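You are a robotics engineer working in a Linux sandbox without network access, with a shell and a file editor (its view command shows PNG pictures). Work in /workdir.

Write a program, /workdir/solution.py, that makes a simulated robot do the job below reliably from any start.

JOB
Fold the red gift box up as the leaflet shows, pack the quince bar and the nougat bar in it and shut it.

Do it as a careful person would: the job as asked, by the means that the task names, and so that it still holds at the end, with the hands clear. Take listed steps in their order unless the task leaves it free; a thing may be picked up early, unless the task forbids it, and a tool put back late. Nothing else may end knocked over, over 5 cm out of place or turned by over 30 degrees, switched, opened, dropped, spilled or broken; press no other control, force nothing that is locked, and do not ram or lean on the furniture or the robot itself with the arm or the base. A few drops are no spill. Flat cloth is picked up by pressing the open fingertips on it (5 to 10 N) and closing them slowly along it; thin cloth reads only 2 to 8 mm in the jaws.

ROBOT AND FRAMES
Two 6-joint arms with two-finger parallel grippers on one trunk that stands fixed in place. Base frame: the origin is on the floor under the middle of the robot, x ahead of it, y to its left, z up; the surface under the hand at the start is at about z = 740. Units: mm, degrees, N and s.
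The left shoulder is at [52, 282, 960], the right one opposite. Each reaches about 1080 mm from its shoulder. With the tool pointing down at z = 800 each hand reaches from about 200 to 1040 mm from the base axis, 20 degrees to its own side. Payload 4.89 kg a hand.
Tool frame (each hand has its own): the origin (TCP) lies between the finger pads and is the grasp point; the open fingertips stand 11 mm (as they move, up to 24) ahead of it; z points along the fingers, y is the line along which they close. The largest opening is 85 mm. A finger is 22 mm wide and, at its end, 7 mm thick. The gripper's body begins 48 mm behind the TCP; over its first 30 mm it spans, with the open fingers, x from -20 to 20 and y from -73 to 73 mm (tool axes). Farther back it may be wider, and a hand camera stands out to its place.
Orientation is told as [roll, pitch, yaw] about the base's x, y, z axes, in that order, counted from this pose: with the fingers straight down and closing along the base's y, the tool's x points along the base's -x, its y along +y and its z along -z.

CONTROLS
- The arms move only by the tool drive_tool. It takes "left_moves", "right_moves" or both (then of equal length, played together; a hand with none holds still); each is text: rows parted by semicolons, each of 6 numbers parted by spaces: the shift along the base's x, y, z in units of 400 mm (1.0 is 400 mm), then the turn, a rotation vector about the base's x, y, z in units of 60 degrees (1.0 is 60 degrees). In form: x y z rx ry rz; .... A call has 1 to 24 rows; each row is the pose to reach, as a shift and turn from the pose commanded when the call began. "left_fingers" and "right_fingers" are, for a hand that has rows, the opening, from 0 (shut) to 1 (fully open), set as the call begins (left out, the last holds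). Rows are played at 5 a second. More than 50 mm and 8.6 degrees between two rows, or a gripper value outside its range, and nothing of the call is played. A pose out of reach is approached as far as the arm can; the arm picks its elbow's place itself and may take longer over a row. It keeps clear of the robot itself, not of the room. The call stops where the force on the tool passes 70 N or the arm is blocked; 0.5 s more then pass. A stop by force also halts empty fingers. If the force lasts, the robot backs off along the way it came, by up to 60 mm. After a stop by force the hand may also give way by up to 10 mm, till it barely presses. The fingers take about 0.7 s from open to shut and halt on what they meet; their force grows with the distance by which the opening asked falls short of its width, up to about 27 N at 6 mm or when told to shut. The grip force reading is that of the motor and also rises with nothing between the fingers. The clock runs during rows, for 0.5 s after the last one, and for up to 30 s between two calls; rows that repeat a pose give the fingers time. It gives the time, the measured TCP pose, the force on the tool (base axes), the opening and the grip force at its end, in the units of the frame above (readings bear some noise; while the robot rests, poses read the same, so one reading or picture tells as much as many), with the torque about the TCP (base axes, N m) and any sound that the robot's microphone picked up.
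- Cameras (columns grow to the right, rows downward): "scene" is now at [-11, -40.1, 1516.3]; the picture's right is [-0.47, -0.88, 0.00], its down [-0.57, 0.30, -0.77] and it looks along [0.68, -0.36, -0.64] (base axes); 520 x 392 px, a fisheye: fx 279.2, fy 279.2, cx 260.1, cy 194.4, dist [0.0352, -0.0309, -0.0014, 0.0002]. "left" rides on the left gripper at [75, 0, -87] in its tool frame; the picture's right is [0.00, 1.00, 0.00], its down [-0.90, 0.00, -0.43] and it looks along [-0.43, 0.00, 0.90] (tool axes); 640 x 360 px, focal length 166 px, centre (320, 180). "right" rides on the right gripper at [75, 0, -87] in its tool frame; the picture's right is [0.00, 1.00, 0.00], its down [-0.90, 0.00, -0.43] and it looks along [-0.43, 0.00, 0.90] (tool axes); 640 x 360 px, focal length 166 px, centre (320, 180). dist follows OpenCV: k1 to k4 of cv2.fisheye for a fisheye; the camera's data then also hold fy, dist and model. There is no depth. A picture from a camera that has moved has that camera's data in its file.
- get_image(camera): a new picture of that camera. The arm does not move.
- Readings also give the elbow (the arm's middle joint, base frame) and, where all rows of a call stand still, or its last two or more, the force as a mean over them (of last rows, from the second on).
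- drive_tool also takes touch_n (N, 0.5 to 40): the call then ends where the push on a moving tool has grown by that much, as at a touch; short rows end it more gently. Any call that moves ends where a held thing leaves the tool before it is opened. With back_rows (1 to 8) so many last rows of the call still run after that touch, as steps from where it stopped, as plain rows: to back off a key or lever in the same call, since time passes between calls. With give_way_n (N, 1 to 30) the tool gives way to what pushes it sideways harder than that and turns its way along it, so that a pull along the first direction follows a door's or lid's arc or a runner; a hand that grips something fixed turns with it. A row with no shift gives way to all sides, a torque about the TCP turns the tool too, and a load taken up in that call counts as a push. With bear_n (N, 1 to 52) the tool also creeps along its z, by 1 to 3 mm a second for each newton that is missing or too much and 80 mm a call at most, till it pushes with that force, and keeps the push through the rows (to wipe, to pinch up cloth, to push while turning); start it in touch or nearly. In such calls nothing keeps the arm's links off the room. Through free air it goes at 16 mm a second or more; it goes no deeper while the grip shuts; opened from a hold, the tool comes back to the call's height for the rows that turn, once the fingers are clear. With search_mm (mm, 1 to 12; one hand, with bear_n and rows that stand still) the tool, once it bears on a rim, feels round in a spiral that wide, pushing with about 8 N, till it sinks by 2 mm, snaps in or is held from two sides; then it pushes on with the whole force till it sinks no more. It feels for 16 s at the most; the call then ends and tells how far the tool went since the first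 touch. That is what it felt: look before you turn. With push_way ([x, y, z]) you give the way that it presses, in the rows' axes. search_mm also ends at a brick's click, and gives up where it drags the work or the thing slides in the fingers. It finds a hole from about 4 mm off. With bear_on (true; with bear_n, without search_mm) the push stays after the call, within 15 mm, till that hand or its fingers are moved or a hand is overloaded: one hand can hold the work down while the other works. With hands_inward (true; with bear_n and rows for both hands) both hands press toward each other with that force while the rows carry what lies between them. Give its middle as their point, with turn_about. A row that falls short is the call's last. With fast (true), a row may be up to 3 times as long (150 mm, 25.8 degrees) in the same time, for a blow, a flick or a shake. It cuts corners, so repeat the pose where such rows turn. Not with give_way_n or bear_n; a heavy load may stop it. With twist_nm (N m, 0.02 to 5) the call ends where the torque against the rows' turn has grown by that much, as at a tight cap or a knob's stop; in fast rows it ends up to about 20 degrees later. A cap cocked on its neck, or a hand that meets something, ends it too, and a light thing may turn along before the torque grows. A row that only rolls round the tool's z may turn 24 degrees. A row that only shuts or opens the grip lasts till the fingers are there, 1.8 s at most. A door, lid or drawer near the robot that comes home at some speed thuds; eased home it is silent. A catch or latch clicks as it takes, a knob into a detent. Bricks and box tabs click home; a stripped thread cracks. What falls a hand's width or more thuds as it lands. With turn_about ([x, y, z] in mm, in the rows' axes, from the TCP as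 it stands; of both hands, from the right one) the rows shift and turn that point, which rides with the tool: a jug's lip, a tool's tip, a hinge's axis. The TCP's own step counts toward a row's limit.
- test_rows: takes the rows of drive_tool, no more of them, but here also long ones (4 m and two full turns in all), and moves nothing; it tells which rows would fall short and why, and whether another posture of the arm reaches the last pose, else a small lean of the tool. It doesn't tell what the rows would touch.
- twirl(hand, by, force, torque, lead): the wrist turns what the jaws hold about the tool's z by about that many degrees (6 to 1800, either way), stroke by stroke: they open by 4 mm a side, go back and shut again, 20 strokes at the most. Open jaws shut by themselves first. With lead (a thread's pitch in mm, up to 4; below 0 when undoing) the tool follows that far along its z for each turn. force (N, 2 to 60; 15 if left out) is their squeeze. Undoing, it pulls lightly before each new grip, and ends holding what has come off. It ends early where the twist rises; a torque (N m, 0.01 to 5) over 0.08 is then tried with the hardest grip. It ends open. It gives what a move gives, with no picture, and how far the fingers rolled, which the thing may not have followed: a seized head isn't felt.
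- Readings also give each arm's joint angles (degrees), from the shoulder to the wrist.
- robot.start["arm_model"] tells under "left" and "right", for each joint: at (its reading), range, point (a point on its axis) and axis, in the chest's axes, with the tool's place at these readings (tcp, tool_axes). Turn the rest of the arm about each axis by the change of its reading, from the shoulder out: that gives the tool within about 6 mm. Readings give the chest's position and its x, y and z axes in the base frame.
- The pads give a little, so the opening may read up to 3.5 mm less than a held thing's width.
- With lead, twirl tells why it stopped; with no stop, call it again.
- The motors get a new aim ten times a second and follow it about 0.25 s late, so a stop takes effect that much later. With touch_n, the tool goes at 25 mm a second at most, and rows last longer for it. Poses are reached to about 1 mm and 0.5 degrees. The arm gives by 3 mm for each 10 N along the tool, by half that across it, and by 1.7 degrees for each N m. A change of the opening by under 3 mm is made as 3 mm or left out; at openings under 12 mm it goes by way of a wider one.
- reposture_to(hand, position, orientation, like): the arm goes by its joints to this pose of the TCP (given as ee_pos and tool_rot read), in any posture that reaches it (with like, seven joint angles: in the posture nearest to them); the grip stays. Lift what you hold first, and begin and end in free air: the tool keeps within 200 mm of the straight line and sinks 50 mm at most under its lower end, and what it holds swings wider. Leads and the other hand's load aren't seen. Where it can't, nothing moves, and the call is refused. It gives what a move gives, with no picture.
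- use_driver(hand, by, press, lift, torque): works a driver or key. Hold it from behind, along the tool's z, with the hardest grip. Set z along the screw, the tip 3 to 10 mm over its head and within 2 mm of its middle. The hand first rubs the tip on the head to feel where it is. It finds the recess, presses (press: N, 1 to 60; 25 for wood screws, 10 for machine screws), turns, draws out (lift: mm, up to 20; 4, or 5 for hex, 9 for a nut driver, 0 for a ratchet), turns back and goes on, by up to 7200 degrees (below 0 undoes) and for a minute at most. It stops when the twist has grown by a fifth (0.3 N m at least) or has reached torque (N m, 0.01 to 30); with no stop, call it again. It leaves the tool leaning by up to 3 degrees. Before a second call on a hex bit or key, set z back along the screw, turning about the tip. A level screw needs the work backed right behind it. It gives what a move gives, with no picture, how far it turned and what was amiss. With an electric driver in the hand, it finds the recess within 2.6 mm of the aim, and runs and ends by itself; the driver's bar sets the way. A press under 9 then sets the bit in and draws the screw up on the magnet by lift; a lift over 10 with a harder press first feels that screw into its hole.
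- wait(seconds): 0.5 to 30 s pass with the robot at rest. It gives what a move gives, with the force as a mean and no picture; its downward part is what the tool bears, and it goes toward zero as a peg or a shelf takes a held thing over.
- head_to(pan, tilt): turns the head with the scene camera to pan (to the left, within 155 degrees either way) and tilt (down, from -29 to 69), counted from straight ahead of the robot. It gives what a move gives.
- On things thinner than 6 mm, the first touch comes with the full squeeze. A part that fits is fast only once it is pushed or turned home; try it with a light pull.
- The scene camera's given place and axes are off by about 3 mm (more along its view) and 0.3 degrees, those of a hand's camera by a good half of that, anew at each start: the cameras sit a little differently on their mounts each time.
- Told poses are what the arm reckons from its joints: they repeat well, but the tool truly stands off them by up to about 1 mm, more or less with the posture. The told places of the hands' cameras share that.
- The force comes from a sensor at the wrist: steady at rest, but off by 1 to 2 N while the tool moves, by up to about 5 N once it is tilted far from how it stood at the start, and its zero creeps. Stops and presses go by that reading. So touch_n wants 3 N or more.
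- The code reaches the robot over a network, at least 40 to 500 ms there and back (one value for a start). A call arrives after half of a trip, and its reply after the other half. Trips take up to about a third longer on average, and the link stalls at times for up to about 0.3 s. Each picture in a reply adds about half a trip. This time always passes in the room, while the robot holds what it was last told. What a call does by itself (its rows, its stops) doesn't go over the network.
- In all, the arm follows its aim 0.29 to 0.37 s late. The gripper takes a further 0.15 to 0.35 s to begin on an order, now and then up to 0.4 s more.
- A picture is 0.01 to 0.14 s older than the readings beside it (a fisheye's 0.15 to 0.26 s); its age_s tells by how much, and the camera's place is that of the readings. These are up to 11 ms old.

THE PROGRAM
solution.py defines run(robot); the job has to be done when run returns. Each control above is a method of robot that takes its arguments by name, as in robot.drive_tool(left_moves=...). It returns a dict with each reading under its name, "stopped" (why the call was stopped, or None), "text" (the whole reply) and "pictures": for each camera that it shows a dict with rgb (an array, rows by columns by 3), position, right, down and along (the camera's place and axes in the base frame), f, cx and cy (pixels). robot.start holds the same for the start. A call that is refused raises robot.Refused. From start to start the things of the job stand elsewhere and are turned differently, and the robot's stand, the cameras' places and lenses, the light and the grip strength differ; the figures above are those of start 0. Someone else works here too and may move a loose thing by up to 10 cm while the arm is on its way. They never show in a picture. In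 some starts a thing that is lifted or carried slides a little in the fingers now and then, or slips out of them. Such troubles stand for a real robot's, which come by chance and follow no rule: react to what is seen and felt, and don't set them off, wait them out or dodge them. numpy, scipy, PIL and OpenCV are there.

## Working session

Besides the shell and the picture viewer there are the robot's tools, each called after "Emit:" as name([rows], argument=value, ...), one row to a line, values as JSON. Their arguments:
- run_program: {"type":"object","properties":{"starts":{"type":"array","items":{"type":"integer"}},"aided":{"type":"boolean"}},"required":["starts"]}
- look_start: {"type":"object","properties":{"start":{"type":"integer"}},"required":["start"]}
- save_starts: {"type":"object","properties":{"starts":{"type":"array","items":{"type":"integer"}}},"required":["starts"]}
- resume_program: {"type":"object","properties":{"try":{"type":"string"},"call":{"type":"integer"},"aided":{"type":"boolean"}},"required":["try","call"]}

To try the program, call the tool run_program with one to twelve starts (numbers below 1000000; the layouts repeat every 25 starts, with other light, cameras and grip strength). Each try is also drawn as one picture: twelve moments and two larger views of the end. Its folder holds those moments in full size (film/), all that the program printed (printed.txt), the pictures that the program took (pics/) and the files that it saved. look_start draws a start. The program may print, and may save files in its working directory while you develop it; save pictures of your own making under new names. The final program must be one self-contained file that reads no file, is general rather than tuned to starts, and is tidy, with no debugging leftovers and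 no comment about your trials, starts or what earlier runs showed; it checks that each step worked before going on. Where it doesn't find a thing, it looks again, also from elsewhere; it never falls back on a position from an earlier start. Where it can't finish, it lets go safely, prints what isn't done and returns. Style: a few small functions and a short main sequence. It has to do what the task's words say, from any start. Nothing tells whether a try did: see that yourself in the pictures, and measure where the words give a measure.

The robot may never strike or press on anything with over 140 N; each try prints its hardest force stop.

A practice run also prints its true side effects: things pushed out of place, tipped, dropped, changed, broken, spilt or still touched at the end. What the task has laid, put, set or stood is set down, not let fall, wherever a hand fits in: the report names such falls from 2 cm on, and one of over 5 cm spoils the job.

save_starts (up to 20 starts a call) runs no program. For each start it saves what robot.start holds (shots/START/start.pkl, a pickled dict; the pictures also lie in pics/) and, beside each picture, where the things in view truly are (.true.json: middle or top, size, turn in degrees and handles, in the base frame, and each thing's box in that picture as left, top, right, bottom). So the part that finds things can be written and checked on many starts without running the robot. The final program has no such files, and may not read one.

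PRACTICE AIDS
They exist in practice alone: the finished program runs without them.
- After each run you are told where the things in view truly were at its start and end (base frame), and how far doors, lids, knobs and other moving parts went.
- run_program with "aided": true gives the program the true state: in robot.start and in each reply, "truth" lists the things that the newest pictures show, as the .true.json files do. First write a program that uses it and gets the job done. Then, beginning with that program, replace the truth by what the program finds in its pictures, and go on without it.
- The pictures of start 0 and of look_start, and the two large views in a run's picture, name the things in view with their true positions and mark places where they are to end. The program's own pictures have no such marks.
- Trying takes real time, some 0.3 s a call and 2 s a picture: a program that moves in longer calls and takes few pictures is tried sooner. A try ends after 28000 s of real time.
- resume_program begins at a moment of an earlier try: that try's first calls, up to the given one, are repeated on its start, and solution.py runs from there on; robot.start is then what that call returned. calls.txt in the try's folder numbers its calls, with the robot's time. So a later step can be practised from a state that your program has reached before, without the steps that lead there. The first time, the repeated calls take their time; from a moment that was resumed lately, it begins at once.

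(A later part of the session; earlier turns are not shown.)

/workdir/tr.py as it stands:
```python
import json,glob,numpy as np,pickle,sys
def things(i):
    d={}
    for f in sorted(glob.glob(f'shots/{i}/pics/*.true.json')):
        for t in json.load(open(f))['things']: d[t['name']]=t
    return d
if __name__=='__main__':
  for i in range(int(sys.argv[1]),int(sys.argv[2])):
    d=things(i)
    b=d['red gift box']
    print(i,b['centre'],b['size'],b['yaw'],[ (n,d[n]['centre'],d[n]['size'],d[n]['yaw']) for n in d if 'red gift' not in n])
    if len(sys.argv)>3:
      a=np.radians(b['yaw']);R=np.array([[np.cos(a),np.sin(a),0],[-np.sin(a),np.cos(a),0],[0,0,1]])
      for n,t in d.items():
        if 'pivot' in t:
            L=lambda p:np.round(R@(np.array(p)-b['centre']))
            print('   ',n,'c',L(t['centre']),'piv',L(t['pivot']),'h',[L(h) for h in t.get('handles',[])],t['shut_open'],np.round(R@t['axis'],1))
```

```bash
cd /workdir && cat src/g_steps.py; cat dev.py; cat build.sh; cat lg.sh
```

```text
# ---------------------------------------------------------------- the job

LID_PARTS = ['lid', 'tuck', *product(['wing'], HANDS)]
SEEN_BOX, SEEN_BAR, SEEN_EDGE = .06, .06, .2


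class Job:
    """The hands, and what is known of the work: where the box is and how its creases stand."""

    def __init__(self, robot):
        self.arms = Arms(robot)
        self.folds, self.bars = {}, {}
        self.place = self.room = self.holder = self.pictures = self.views = None

    def play(self, moves):
        self.arms.play(moves, frame(self.place))

    def overview(self):
        """Pictures of the table with the hands out of the way, the head turned further each time."""
        self.arms.go({s: [pose(lean(0, 0, -X), (400, -s * 520, TABLE + 290))] for s in HANDS})
        for pan in 0, -30, 30:
            self.arms.robot.head_to(pan=pan, tilt=48)
            yield from self.arms.pictures('scene')

    def look(self):
        self.pictures = self.arms.pictures('left', 'right')
        self.views = tinted(self.pictures, red)

    def locate(self):
        """Finds the box anew, and tells by how much it stood off its known place."""
        self.look()
        before = self.place
        rough, score = fit(self.views, box_outline(self.folds), before, 120, 30, 10, 3)
        if score < SEEN_BOX:
            rough, score = fit(tinted(self.arms.pictures('scene'), red), box_outline(self.folds), before, 250, 60, 14, 3)
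            if score < SEEN_BOX / 2:
                raise Trouble('the box is not to be seen')
            self.place = rough
        else:
            self.place = fit(self.views, box_outline(self.folds, LID_PARTS if self.folds else ()), rough, 5, 2, 2)[0]
        return apart(self.place, before)

    def watch(self):
        free = [s for s in HANDS if s != self.holder]
        self.play([Move({s: [watch(s)] for s in free}, {s: 85 for s in free}, pause=.2)])

    def find(self):
        """Looks from the waiting places until the box stays where it is known to be."""
        for _ in range(4):
            self.watch()
            if self.locate() < 25:
                return
        raise Trouble('the box keeps moving')

    def inspect(self, *names):
        """Measures creases of the box in the hand."""
        self.watch()
        self.look()
        for name in names:
            self.folds[name] = self.measure(name)

    def measure(self, name, low=-10, high=130):
        """The angle at which a crease stood in the last look."""
        angles = np.arange(low, high + 1, 2.)
        scores = [contrast(self.views, box_outline({**self.folds, name: angle}), frame(self.place), 4) for angle in angles]
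        return angles[np.argmax(scores)]

    def hold(self, side, moves):
        """Takes the box by its front wall and draws it to where there is room for the moves."""
        if self.holder != side:
            self.release()
            self.find()
            self.holder = side
            self.play(take_wall(side))
        moves = [*take_wall(side), *moves, *leave_wall(side), *take_wall(-side)]
        bench = plan_bench(self.room, self.place, side, moves)
        if apart(bench, self.place) > 0:
            frames = frame(way(self.place, bench)[1:])
            self.arms.go({side: list(frames @ on_wall(side)), -side: list(frames @ watch(-side))}, step=20)
            self.place = bench
            self.watch()
            if self.locate() > 20:
                raise Trouble('the box did not follow the hand')
            self.place = bench

    def release(self):
        if self.holder:
            holder, self.holder = self.holder, None
            self.play(leave_wall(holder))

    def back_off(self):
        """Opens the hands and draws them out of whatever they are in."""
        self.holder = None
        out = {s: self.arms.aim[s] @ pose(np.eye(3), -70 * Z) for s in HANDS}
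        up = {s: raised(out[s], max(0, TABLE + 200 - out[s][2, 3])) for s in HANDS}
        for move in Move({}, {s: np.clip(self.arms.width(s), 45, 85) for s in HANDS}, pause=.6), \
                Move({s: [out[s], up[s]] for s in HANDS}, step=20):
            try:
                self.arms.play([move])
            except Trouble:
                pass


def survey(job):
    """Finds the blank, the bars, the table's edge and everything that is in the way."""
    anywhere = vec(680, 0, 0)
    for picture in job.overview():
        job.place, score = fit(tinted([picture], red), box_outline({}), anywhere, 350, 180, 18, 3)
        edge, edge_score = find_edge([picture], job.place)
        found = {bar: fit(tinted([picture], bar.tint), bar_outline(bar, BOARD), anywhere, 420, 90, 8, 8) for bar in BARS}
        if score > SEEN_BOX and edge_score > SEEN_EDGE and all(score > SEEN_BAR for _, score in found.values()):
            job.bars = {bar: found[bar][0] for bar in BARS}
            job.room = Room(picture, job.place, edge, list(job.bars.values()))
            return
    raise Trouble('the blank, the bars or the edge of the table are not to be seen')


def watch_blank(job):
    """Looks at the blank, however it is turned, from the robot's side, and at the table's edge with it."""
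    for _ in range(4):
        middle = (frame(job.place) @ (0, 40, 0, 1))[:2]
        job.arms.play([Move({s: [watch(s)] for s in HANDS}, {s: 85 for s in HANDS}, pause=.2)], frame((*middle, -100)))
        if job.locate() < 40:
            break
    edge, score = find_edge(job.pictures, job.place, job.room.edge[2])
    if score > SEEN_EDGE:
        job.room.edge = edge


def slide(job, stop, cage):
    """Stands a shut finger of each hand in a corner of the blank's outline, and carries the blank along."""
    def seats(place, height, out):
        return {s: [frame(place) @ seat_pose(cage[s], height, out)] for s in HANDS}

    job.arms.go(seats(job.place, 60, 1), {s: 0 for s in HANDS}, pause=.2)
    if job.locate() > 15:
        return
    job.arms.go(seats(job.place, 7, 1), step=25)
    job.arms.go(seats(job.place, -3.5, 1), step=4)
    job.arms.go(seats(job.place, -3.5, 0), step=6)
    frames = frame(way(job.place, stop)[1:])
    job.arms.go({s: list(frames @ seat_pose(cage[s], -3.5)) for s in HANDS}, step=14, pause=.2)
    job.place = stop
    job.arms.go({s: seats(stop, -3.5, .3)[s] + seats(stop, 70, .6)[s] for s in HANDS})


def slide_to_edge(job):
    """Brings the blank to the table's edge; returns that edge in the box frame."""
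    watch_blank(job)
    station = plan_station(job.room, job.place)
    for _ in range(9):
        edge = frame(job.room.edge)
        station = station * (1, 1, 0) + job.room.edge[2] * Z + edge[:3, 1] * (INSET - (station - edge[:3, 3]) @ edge[:3, 1])
        along, across, _ = (job.place - station) @ edge[:3, :3]
        if abs(along) < 12 and abs(across) < 4.5 and abs(wrap(job.place[2] - station[2])) < 2.5:
            return np.linalg.inv(frame(job.place)) @ edge
        slide(job, *plan_stroke(job.room, job.place, station))
        watch_blank(job)
    raise Trouble('the blank does not follow the fingers')


def crease(job, name, motion, end, enough):
    """Bends a crease, further each time, till it stays at an angle that is enough."""
    for _ in range(3):
        job.play(motion(job.folds.get(name, 0), end))
        job.folds[name] = 88
        job.find()
        job.folds[name] = job.measure(name)
        if job.folds[name] >= enough:
            return
        end += min(10, 1.5 * (90 - job.folds[name]))
    raise Trouble(f'the {name} does not stay up')


def fold_walls(job):
    for _ in range(3):
        edge = slide_to_edge(job)
        job.play(raise_back(job.place[2], edge))
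        job.folds['back'] = 50
        job.find()
        job.folds['back'] = job.measure('back')
        if job.folds['back'] > 35:
            break
        job.folds.clear()
    else:
        raise Trouble('the back wall does not come up')
    crease(job, 'back', partial(crease_back, job.place[2]), 152, 86)
    crease(job, 'front', crease_front, 143, 78)


def fold_ears(job):
    for side in RIGHT, LEFT:
        job.hold(-side, [*fold_ear(side, 1, 152), *fold_ear(side, -1, 145)])
        job.play([*fold_ear(side, 1, 152), *fold_ear(side, -1, 145)])
        job.folds.update({('back ear', side): 88, ('front ear', side): 88, 'front': 90})
        job.inspect('back', ('back ear', side), ('front ear', side))
        job.folds.update({('back ear', side): 88, ('front ear', side): 88})


def fold_sides(job):
    for side in LEFT, RIGHT:
        job.hold(-side, [*right_back(side), *lock_side(side)])
        job.inspect('back')
        for _ in range(3):
            if job.folds['back'] < 87:
                job.play(right_back(side))
                job.inspect('back')
        job.play(lock_side(side))
        job.folds.update({('outer', side): 90, ('inner', side): 180})
        job.inspect('back', ('outer', side))
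        if job.folds['outer', side] < 75:
            raise Trouble('a side wall does not lock')
        job.folds['outer', side] = 90


def see_bar(job, side, bar, guess, floor, span):
    views = tinted(job.arms.pictures(HANDS[side]), bar.tint)
    place, score = fit(views, bar_outline(bar, floor), guess, span, min(span, 90), 3 if span < 30 else 7, 8)
    return place if score > SEEN_BAR else None


def pick(job, side, bar):
    """Finds the bar from above and grips it; tells whether it did."""
    place = job.bars[bar]
    for _ in range(4):
        floor = BOARD if job.room.distance('low', place[None])[0] < 0 else 0
        options = place + np.outer((0, 180), Z)
        hovers = frame(options) @ over_bar(bar, 100)
        rolls = posture(side, hovers)[0][:, 5] - posture(side, job.arms.aim[side])[0][5]
        place = options[np.argmax(np.minimum(job.room.leeway({side: hovers}), 20) - .05 * np.abs(rolls))]
        job.arms.go({side: [frame(place) @ over_bar(bar, 100)]}, {side: 85}, pause=.2)
        seen = see_bar(job, side, bar, place, floor, 140)
        if seen is None:
            return False
        seen[2] = place[2] + wrap(seen[2] - place[2], 180)
        place, moved = seen, apart(seen, place)
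        job.bars[bar] = place
        if moved < 12:
            job.arms.play([Move({side: [over_bar(bar, 40)]}, {side: bar.width + 24}),
                           Move({side: [over_bar(bar, floor + GRIP_HEIGHT)]}, step=8, pause=.2),
                           Move({}, {side: bar.width - 8}, pause=.6),
                           Move({side: [over_bar(bar, CARRY_HEIGHT)]}, step=15)], frame(place))
            return True
    return False


def pack(job, bar, side=RIGHT):
    def in_hand():
        return job.arms.width(side) > bar.width - 5.5

    def in_slot(floor):
        """How far the bar lies from its place, along and across; None if it is not there."""
        slot = (frame(job.place) @ (bar.slot, 1, 0, 1))[:3] * (1, 1, 0) + (job.place[2] + 90) * Z
        seen = see_bar(job, side, bar, slot, floor, 24)
        return seen if seen is None else (seen - slot) @ frame(slot)[:3, :3]

    for _ in range(4):
        job.play([aside(-side), Move({side: [gate(side, 130)]})])
        if not pick(job, side, bar):
            continue
        if in_hand():
            job.play([Move({side: [gate(side, CARRY_HEIGHT), over_slot(bar, CARRY_HEIGHT, -15), over_slot(bar, CARRY_HEIGHT)]}, step=35)])
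        if in_hand():
            off = in_slot(CARRY_HEIGHT - GRIP_HEIGHT)
            job.play(put_bar(side, bar, 0 if off is None else off[0]))
            if in_slot(CARD) is not None:
                return
    raise Trouble(f'the {bar.name} is not in the box')


def pack_bars(job):
    job.hold(LEFT, [*leave_wall(LEFT), aside(LEFT), *(move for bar in BARS for move in put_bar(RIGHT, bar)), home(RIGHT)])
    job.release()
    for bar in BARS:
        job.find()
        pack(job, bar)


def fold_flaps(job):
    job.hold(RIGHT, [*fold_tuck(LEFT), *fold_wing(LEFT)])
    job.play([*fold_tuck(LEFT), *fold_wing(LEFT)])
    job.folds.update({'tuck': 60, ('wing', LEFT): 92})
    job.hold(LEFT, [*fold_wing(RIGHT), *leave_wall(LEFT), *shut_lid(LEFT)])
    job.play(fold_wing(RIGHT))
    job.folds['wing', RIGHT] = 92


def close_lid(job):
    job.release()
    job.find()
    job.play(shut_lid(LEFT))
    job.folds.update({'lid': 90, 'tuck': 90})
    job.find()
    if job.measure('lid', 0, 94) < 82:
        raise Trouble('the lid does not stay shut')


STEPS = [('find the things', survey), ('fold up the back and front walls', fold_walls), ('fold the ears in', fold_ears),
         ('fold and lock the side walls', fold_sides), ('pack the bars', pack_bars),
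         ("fold the lid's wings and tuck flap", fold_flaps), ('shut the lid', close_lid)]


def run(robot):
    job = Job(robot)
    for index, (_, step) in enumerate(STEPS):
        try:
            step(job)
        except (Trouble, robot.Refused) as trouble:
            job.back_off()
            print(f'Stopped: {trouble}. Not done:', ', '.join(name for name, _ in STEPS[index:]))
            return
    print('The box is folded, packed and shut.')

# ======================= dev hooks =======================
import pickle, time as _time
np.set_printoptions(precision=1,suppress=True,linewidth=250)
TRUTH={}; LOG=open('log.txt','w'); STATE={}
def log(*a): print(*a,file=LOG,flush=True)
def _pictures(self,*cams):
    out=[]
    for c in cams:
        r=self.robot.get_image(camera=c); out.append(r['pictures'][c])
        if c!='right' or len(cams)==1: TRUTH.clear()
        TRUTH.update({t['name'].replace('red gift box ',''):t for t in r.get('truth',[])})
    return out
Arms.pictures=_pictures
def true_place():
    b=TRUTH.get('red gift box')
    if not b: return None
    yaw=b['yaw']
    for a,c in(('left inner wall','right inner wall'),):
        if a in TRUTH and c in TRUTH and abs(TRUTH.get('left outer wall',{}).get('now',9))<3 and abs(TRUTH.get('right outer wall',{}).get('now',9))<3:
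            d=np.subtract(TRUTH[c]['centre'],TRUTH[a]['centre']); yaw=yaw+wrap(np.degrees(np.arctan2(d[1],d[0]))-yaw,180)
    return vec(*b['centre'][:2],yaw)
def angles(): return ' '.join('%s=%.0f'%(''.join(w[0] for w in n.split()),t['now']) for n,t in sorted(TRUTH.items()) if abs(t.get('now',0))>2.5)
_look=Job.look
def look(self):
    _look(self)
    if TRUTH and self.folds: TRUTH.update({t['name'].replace('red gift box ',''):t for t in self.arms.robot.get_image(camera='scene').get('truth',[])})
    STATE.setdefault('looks',[]).append((self.arms.reading['time'],dict(self.folds),self.place,{k:{a:b for a,b in v.items() if a in('now','centre','yaw')} for k,v in TRUTH.items()},[{k:v for k,v in p.items() if k!='rgb'} for p in self.pictures],self.holder))
    pickle.dump(STATE['looks'],open('looks.pkl','wb'))
Job.look=look
def report(self,what):
    t=true_place(); sc=contrast(self.views,box_outline(self.folds),frame(self.place),4)
    e=None if t is None else (self.place-t)@frame(t)[:3,:3]
    if e is not None: e[2]=wrap(e[2])
    a=angles(); same=a==STATE.get('a'); STATE['a']=a
    log('  t%d'%self.arms.reading['time'],what,'q%.2f'%sc,'err',e,'' if same else a)
_locate=Job.locate
def locate(self):
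    m=_locate(self); report(self,'at %s moved %.0f'%(self.place.round(),m)); return m
Job.locate=locate
_inspect=Job.inspect
def inspect(self,*n):
    _inspect(self,*n); report(self,'inspect')
Job.inspect=inspect
_measure=Job.measure
def measure(self,name,*a):
    v=_measure(self,name,*a); log('    measure',name,v); return v
Job.measure=measure
_send=Arms.send
def send(self,rows,grip):
    try: return _send(self,rows,grip)
    finally:
        extra=[l for l in self.reading['text'].split('\n') if l and 'as much as was asked' not in l and 'so far' not in l and not l.startswith(('left_','right_','time','chest','head','left joints','right joints'))]
        if extra: log('   >>',self.reading['time'],' | '.join(extra)[:230])
Arms.send=send
def traced(name,after=None):
    f=globals()[name]
    def g(*a,**k):
        r=f(*a,**k); log('  ',name,*(after(a,r) if after else [r])); return r
    globals()[name]=g
traced('plan_station'); traced('plan_bench',lambda a,r:[r,'%.0f'%a[0].leeway_for(a[3],r[None])[0]])
traced('plan_stroke',lambda a,r:[r[0].round(),*[v[0] for v in r[1].values()]]); 
traced('see_bar',lambda a,r:[a[2].name,r,[(t['centre'],t['yaw'],t.get('tilt')) for n,t in TRUTH.items() if n==a[2].name],'w',a[0].arms.width(1)])
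def staged(name,f):
    def g(job):
        log(name); f(job)
        pickle.dump({k:v for k,v in job.__dict__.items() if k in('folds','place','holder')}|{'room':job.room.__dict__,'bars':[job.bars[b] for b in BARS],'t':job.arms.reading['time']},open('state_%s.pkl'%f.__name__,'wb'))
        if f.__name__==LAST: raise Trouble('dev stop')
    g.__wrapped__=f; return name,g
LAST=None
STEPS=[staged(*s) for s in STEPS]
VERBOSE=False
_send2=Arms.send
def send2(self,rows,grip):
    try: return _send2(self,rows,grip)
    finally:
        if VERBOSE:
            r=self.reading; TRUTH.update({t['name'].replace('red gift box ',''):t for t in r.get('truth',[])}); a=angles().split(); old=STATE.get('v',[]); STATE['v']=a
            log('   . t%.0f'%r['time'],'L',np.round(r['left_ft_force']),r['left_gripper_width'],'R',np.round(r['right_ft_force']),r['right_gripper_width'],' '.join(x for x in a if x not in old))
Arms.send=send2
def resumed(robot,folder,step,**over):
    d=pickle.load(open(f'/workdir/runs/{folder}/state_{step}.pkl','rb')); job=Job(robot)
    job.room=Room.__new__(Room); job.room.__dict__.update(d['room']); job.bars=dict(zip(BARS,d['bars']))
    job.folds,job.place,job.holder=d['folds'],d['place'],d['holder']; job.__dict__.update(over); return job
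def run_from(folder,step,**over):
    def run(robot):
        job=resumed(robot,folder,step,**over); names=[f.__wrapped__.__name__ for _,f in STEPS]
        try:
            for _,f in STEPS[names.index(step)+1:]: f(job)
        except Trouble as t: log('TROUBLE',t); print(t)
    return run
#!/bin/bash
# build.sh [extra dev code]; "final" gives the clean program
cd /workdir; cat src/[a-g]_*.py > prog.py
if [ "$1" = final ]; then cp prog.py solution.py; else cat prog.py dev.py > solution.py; echo "$1" >> solution.py; fi
python3 -m pyflakes prog.py 2>/dev/null; python3 -c "import ast;ast.parse(open('/workdir/solution.py').read())"; wc -l prog.py
#!/bin/bash
# lg.sh RUN START [from-pattern]
f=$(ls -d runs/$1_start$2)/log.txt
awk -v p="${3:-.}" '$0~p{on=1} on' $f | grep -v "plan_stroke" | sed -E 's/; the commanded pose is now the measured one//; s/ +/ /g; s/\[ /[/g; s/\. / /g' | awk '/^ measure/{printf "%s;",$0; next}{print}' | cut -c1-${W:-200}
```

```bash
cd /workdir && grep -h "left the tool" runs/029*/log.txt | head -3; grep -h "heard" runs/0{29,30}*/log.txt | head; ./lg.sh 029 13 | head -70; cat tp2.py | head -30; cat mock2.py
```

```text
   >> 125.0 stopped in row 2 (left hand): the held thing left the tool; the commanded pose is now the measured one
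   >> 633.1 stopped in row 3 (left hand): the held thing left the tool; the commanded pose is now the measured one
   >> 105.1 stopped in row 2 (left hand): the held thing left the tool; the commanded pose is now the measured one
   >> 399.2 heard: click, click
   >> 450.7 heard: click, click
find the things
fold up the back and front walls
 t20 at [765 14 183.] moved 4 q0.38 err [-0.7 0.4 -0.3] 
 plan_station [673.6 166.3 -135 ]
 t27 at [764 15 182.] moved 2 q0.22 err [-0.1 -1.3 -0.3] 
 t43 at [693 84 196.] moved 16 q0.35 err [-1.3 0.9 -0.1] 
 t50 at [693 85 196.] moved 1 q0.23 err [-0.8 0 -0.1] 
 t67 at [682 157 -139.] moved 16 q0.34 err [-0.1 1.5 -0 ] 
 t73 at [681 158 -138.] moved 1 q0.24 err [-0.4 0 0 ] 
 t88 at [679 165 -136.] moved 6 q0.34 err [-0.6 0.6 -0.1] 
 t134 at [674 168 -137.] moved 5 q0.26 err [0.5 1.2 -0 ] 
 measure back 52.0; t180 at [675 168 -137.] moved 1 q0.26 err [0.4 1.4 0.3] 
 measure back 84.0; t224 at [674 168 -137.] moved 0 q0.29 err [0.6 1.2 0.2] 
 measure back 90.0; t265 at [677 166 -139.] moved 6 q0.37 err [0.5 0.9 -0.6] fw=87
 measure front 84.0;fold the ears in
 t271 at [678 165 -138.] moved 1 q0.43 err [0.4 1.9 -0.3] 
 plan_bench [703 140.3 -138.3] 29
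 t284 at [706 136 -139.] moved 5 q0.26 err [1 5.2 -0.6] bw=90 fw=90 lbe=-17
 measure back 78.0; measure ('back ear', 1) 126.0; measure ('front ear', 1) 82.0; t308 inspect q0.15 err [0.4 0.5 -0.3] bw=78 fw=90 lbe=-17 rbe=88 rfe=89
 t315 at [705 137 -138.] moved 4 q0.38 err [1.1 4 -0.4] fw=88 rbe=88 rfe=89
 plan_bench [704.9 137.3 -108.4] 46
 t328 at [707 137 -108.] moved 3 q0.23 err [-0.2 2.5 -0.4] bw=78 fw=90 rbe=88 rfe=89
 measure back 80.0; measure ('back ear', -1) 122.0; measure ('front ear', -1) 26.0; t353 inspect q0.23 err [0.7 0.1 -0.4] bw=80 fw=90 lbe=89 lfe=89 rbe=88 rfe=89
fold and lock the side walls
 plan_bench [679.9 112.3 -88.4] 44
 t359 at [682 113 -88.] moved 2 q0.22 err [-0.4 1.6 0.7] 
 measure back 80.0; t363 inspect q0.20 err [0.7 -0.1 0.6] 
 measure back 90.0; t380 inspect q0.20 err [0.7 -0.2 -0.4] bw=91 fw=90 lbe=89 lfe=89 rbe=88 rfe=89
 >> 399.2 heard: click, click
 measure back 90.0; measure ('outer', -1) 130.0; t406 inspect q0.20 err [0.7 -0.2 -0.4] bw=90 fw=90 lfe=90 liw=92 low=90 lwt=88 rbe=88 rfe=89
 t413 at [682 114 -89.] moved 3 q0.41 err [-1.3 2 -0.6] fw=90 liw=92 low=90 lwt=88 rbe=88 rfe=89
 plan_bench [706.9 114.4 -108.6] 33
 t426 at [712 113 -109.] moved 5 q0.28 err [-0.8 5.8 -0.2] bw=90 fw=90 liw=92 low=90 lwt=88 rbe=88 rfe=89
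 measure back 88.0; t430 inspect q0.25 err [-0.6 0.8 0.4] 
 >> 450.7 heard: click, click
 measure back 88.0; measure ('outer', 1) 84.0; t458 inspect q0.26 err [-1.3 -0.5 0.4] bw=90 fw=90 liw=92 low=90 lwt=88 rbe=90 rfe=90 riw=92 row=90 rwt=89
pack the bars
 plan_bench [706.9 114.4 -108.6] 70
 t467 at [710 113 -108.] moved 4 q0.41 err [-1.1 3 0.6] bw=90 fw=90 liw=92 low=90 lwt=88 riw=92 row=90 rwt=89
 see_bar quince bar [427.4 -205.9 -64.9] [([430.0, -203.0, 757.0], -65.0, 0)] w 85.2
 see_bar quince bar [720 135.7 -19 ] [([718.0, 139.0, 826.0], -18.0, 0)] w 40.0
 see_bar quince bar [718.7 135.7 -18.4] [([717.0, 139.0, 751.0], -18.0, 0)] w 46.5
 t497 at [710 113 -108.] moved 0 q0.43 err [-1.3 2.6 0.6] 
 see_bar nougat bar [506.4 -178.4 -72 ] [([508.0, -171.0, 756.0], -72.0, 0)] w 85.2
 see_bar nougat bar [698.7 83 -18.8] [([696.0, 87.0, 829.0], -19.0, 0)] w 34.7
 see_bar nougat bar [699.4 83.6 -20 ] [([698.0, 86.0, 750.0], -19.0, 0)] w 41.9
fold the lid's wings and tuck flap
 t528 at [710 113 -108.] moved 0 q0.43 err [-1.2 3 0.6] 
 plan_bench [710.2 138.2 -98.4] 28
 t540 at [712 138 -99.] moved 2 q0.27 err [-1.5 1.8 0.1] bw=90 fw=90 lbe=90 liw=92 low=90 lwt=88 riw=92 row=90 rwt=88
 t584 at [712 138 -99.] moved 2 q0.44 err [-0.9 2 -0.6] bw=90 fw=90 lbe=90 liw=92 llw=90 low=90 lwt=88 riw=92 row=90 rwt=88 tf=59
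 plan_bench [687.1 112.7 -98.6] 34
 t596 at [693 112 -99.] moved 6 q0.32 err [-0.8 5.5 -0.9] bw=89 fw=90 liw=92 llw=90 low=90 lwt=88 riw=92 row=90 rwt=88 tf=59
shut the lid
 t617 at [691 113 -99.] moved 5 q0.42 err [-0.7 2.8 -0.4] bw=89 fw=90 liw=92 llw=85 low=90 lwt=88 riw=92 rlw=92 row=90 rwt=88 tf=59
 >> 633.1 stopped in row 3 (left hand): the held thing left the tool
 t658 at [690 116 -98.] moved 6 q0.39 err [-1.6 2.7 0.3] bw=91 fw=90 liw=92 llw=88 low=90 lwt=88 l=91 riw=92 rlw=91 row=90 rwt=88 tf=88
 measure lid 86.0;
from tp1 import *
def held(h,*m): return [*take_wall(h),*[x for k in m for x in k],*leave_wall(h),*take_wall(-h)]
def ears(s): return [*fold_ear(s,1,152),*fold_ear(s,-1,145)]
PH=[('eR',-1,held(-1,ears(1))),('L',1,held(1,ears(-1),right_back(-1),lock_side(-1))),('sR',-1,held(-1,lock_side(1))),
 ('pack',-1,[*take_wall(-1),*leave_wall(-1),aside(-1),*put_bar(1,BARS[0]),*put_bar(1,BARS[1])]),
 ('tL',1,held(1,fold_tuck(-1),fold_wing(-1))),('wR',-1,[*held(-1,fold_wing(1)),*leave_wall(1),*shut_lid(-1)])]
if __name__=='__main__':
 for i in range(25):
    R,b=room_of(i); p=plan_station(R,b); t0=time.time(); out=[i,p]
    for k,h,m in PH:
        p=plan_bench(R,p,h,m); w=why(R,m,p)[0]; out+=['|',k,p,'%d%s'%w[:2]] if w[0]<22 or k=='tL' else []
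    print(*out,round(time.time()-t0,1))
# kinematic dry run with perfect fake perception: python3 mock2.py 2 4 ...
import sys,pickle,numpy as np
import prog as S
from prog import *
import tp1
from tr import things
np.set_printoptions(precision=0,suppress=True)
class Fake:
    class Refused(Exception): pass
    def __init__(s,start):
        s.start=dict(start); s.st=dict(start); s.t=0; s.n=0; s.job=None
        s.p={h:pose(Rotation.from_euler('xyz',start[n+'_tool_rot'],degrees=True).as_matrix()*(-1,1,-1),start[n+'_ee_pos']) for h,n in HANDS.items()}
    def head_to(s,**k): pass
    def get_image(s,camera): return {'pictures':{camera:s.start['pictures'][camera]}}
    def drive_tool(s,**a):
        seq={}
        for h,n in HANDS.items():
            rows=np.array([[float(v) for v in r.split()] for r in a[n+'_moves'].split(';')]); T=s.p[h]; assert len(rows)<=24
            seq[h]=pose(Rotation.from_rotvec(rows[:,3:]*60,degrees=True).as_matrix()@T[:3,:3],T[:3,3]+rows[:,:3]*400); A=np.concatenate([T[None],seq[h]])
            assert np.linalg.norm(np.diff(A[:,:3,3],axis=0),axis=1).max()<=50
            assert np.degrees(Rotation.from_matrix(A[1:,:3,:3]@A[:-1,:3,:3].swapaxes(1,2)).magnitude()).max()<=8.6
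            s.p[h]=A[-1]; s.st[n+'_ee_pos']=A[-1,:3,3]
            if n+'_fingers' in a: assert 0<=a[n+'_fingers']<=1; s.st[n+'_gripper_width']=a[n+'_fingers']*85+8*(25<a[n+'_fingers']*85<33)
            q=posture(h,A)[0]; dq=np.abs(np.diff(q,axis=0)).max(0)
            if wrap(dq).max()>35 or dq[5]>180: print('   jump',s.where(),n,dq)
        if s.job.room:
            L=s.job.room.leeway(seq)
            if L.min()<LIMIT:
                k=L.argmin(); print('   call',s.n,s.where(),k+1,'/',len(L),tp1.why(s.job.room,[Move({h:[raised(seq[h][k],-TABLE)] for h in HANDS})],vec(0,0,0),1)[0][:2])
        s.t+=len(rows)*.2+.8; s.n+=1; s.st.update(time=s.t,text='',stopped=None); return dict(s.st)
    def where(s):
        import traceback; return '>'.join(f.name for f in traceback.extract_stack() if f.filename.endswith('prog.py') and f.name not in('run','play','go','send'))
LIMIT=3
def dry(i,shift=(0,0,0)):
    start=pickle.load(open(f'shots/{i}/start.pkl','rb')); f=Fake(start); room,b=tp1.room_of(i); T=things(i)
    def survey(job):
        f.job=job; next(job.overview()); job.room=room; job.place=b+shift; job.bars={bar:vec(*T[bar.name]['centre'][:2],T[bar.name]['yaw']) for bar in BARS}
    S.STEPS[0]=('s',survey); S.Job.look=lambda s:0; S.Job.locate=lambda s:0; S.find_edge=lambda *a:(None,0); S.see_bar=lambda job,side,bar,guess,*a:guess.copy()
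    S.Job.measure=lambda s,n,*a:{'back':50 if s.folds.get('back')==50 else 86}.get(n,s.folds.get(n))
    print(i); S.run(f); print('  calls',f.n,'time',round(f.t))
if __name__=='__main__':
    for i in sys.argv[1:]: dry(int(i))
```

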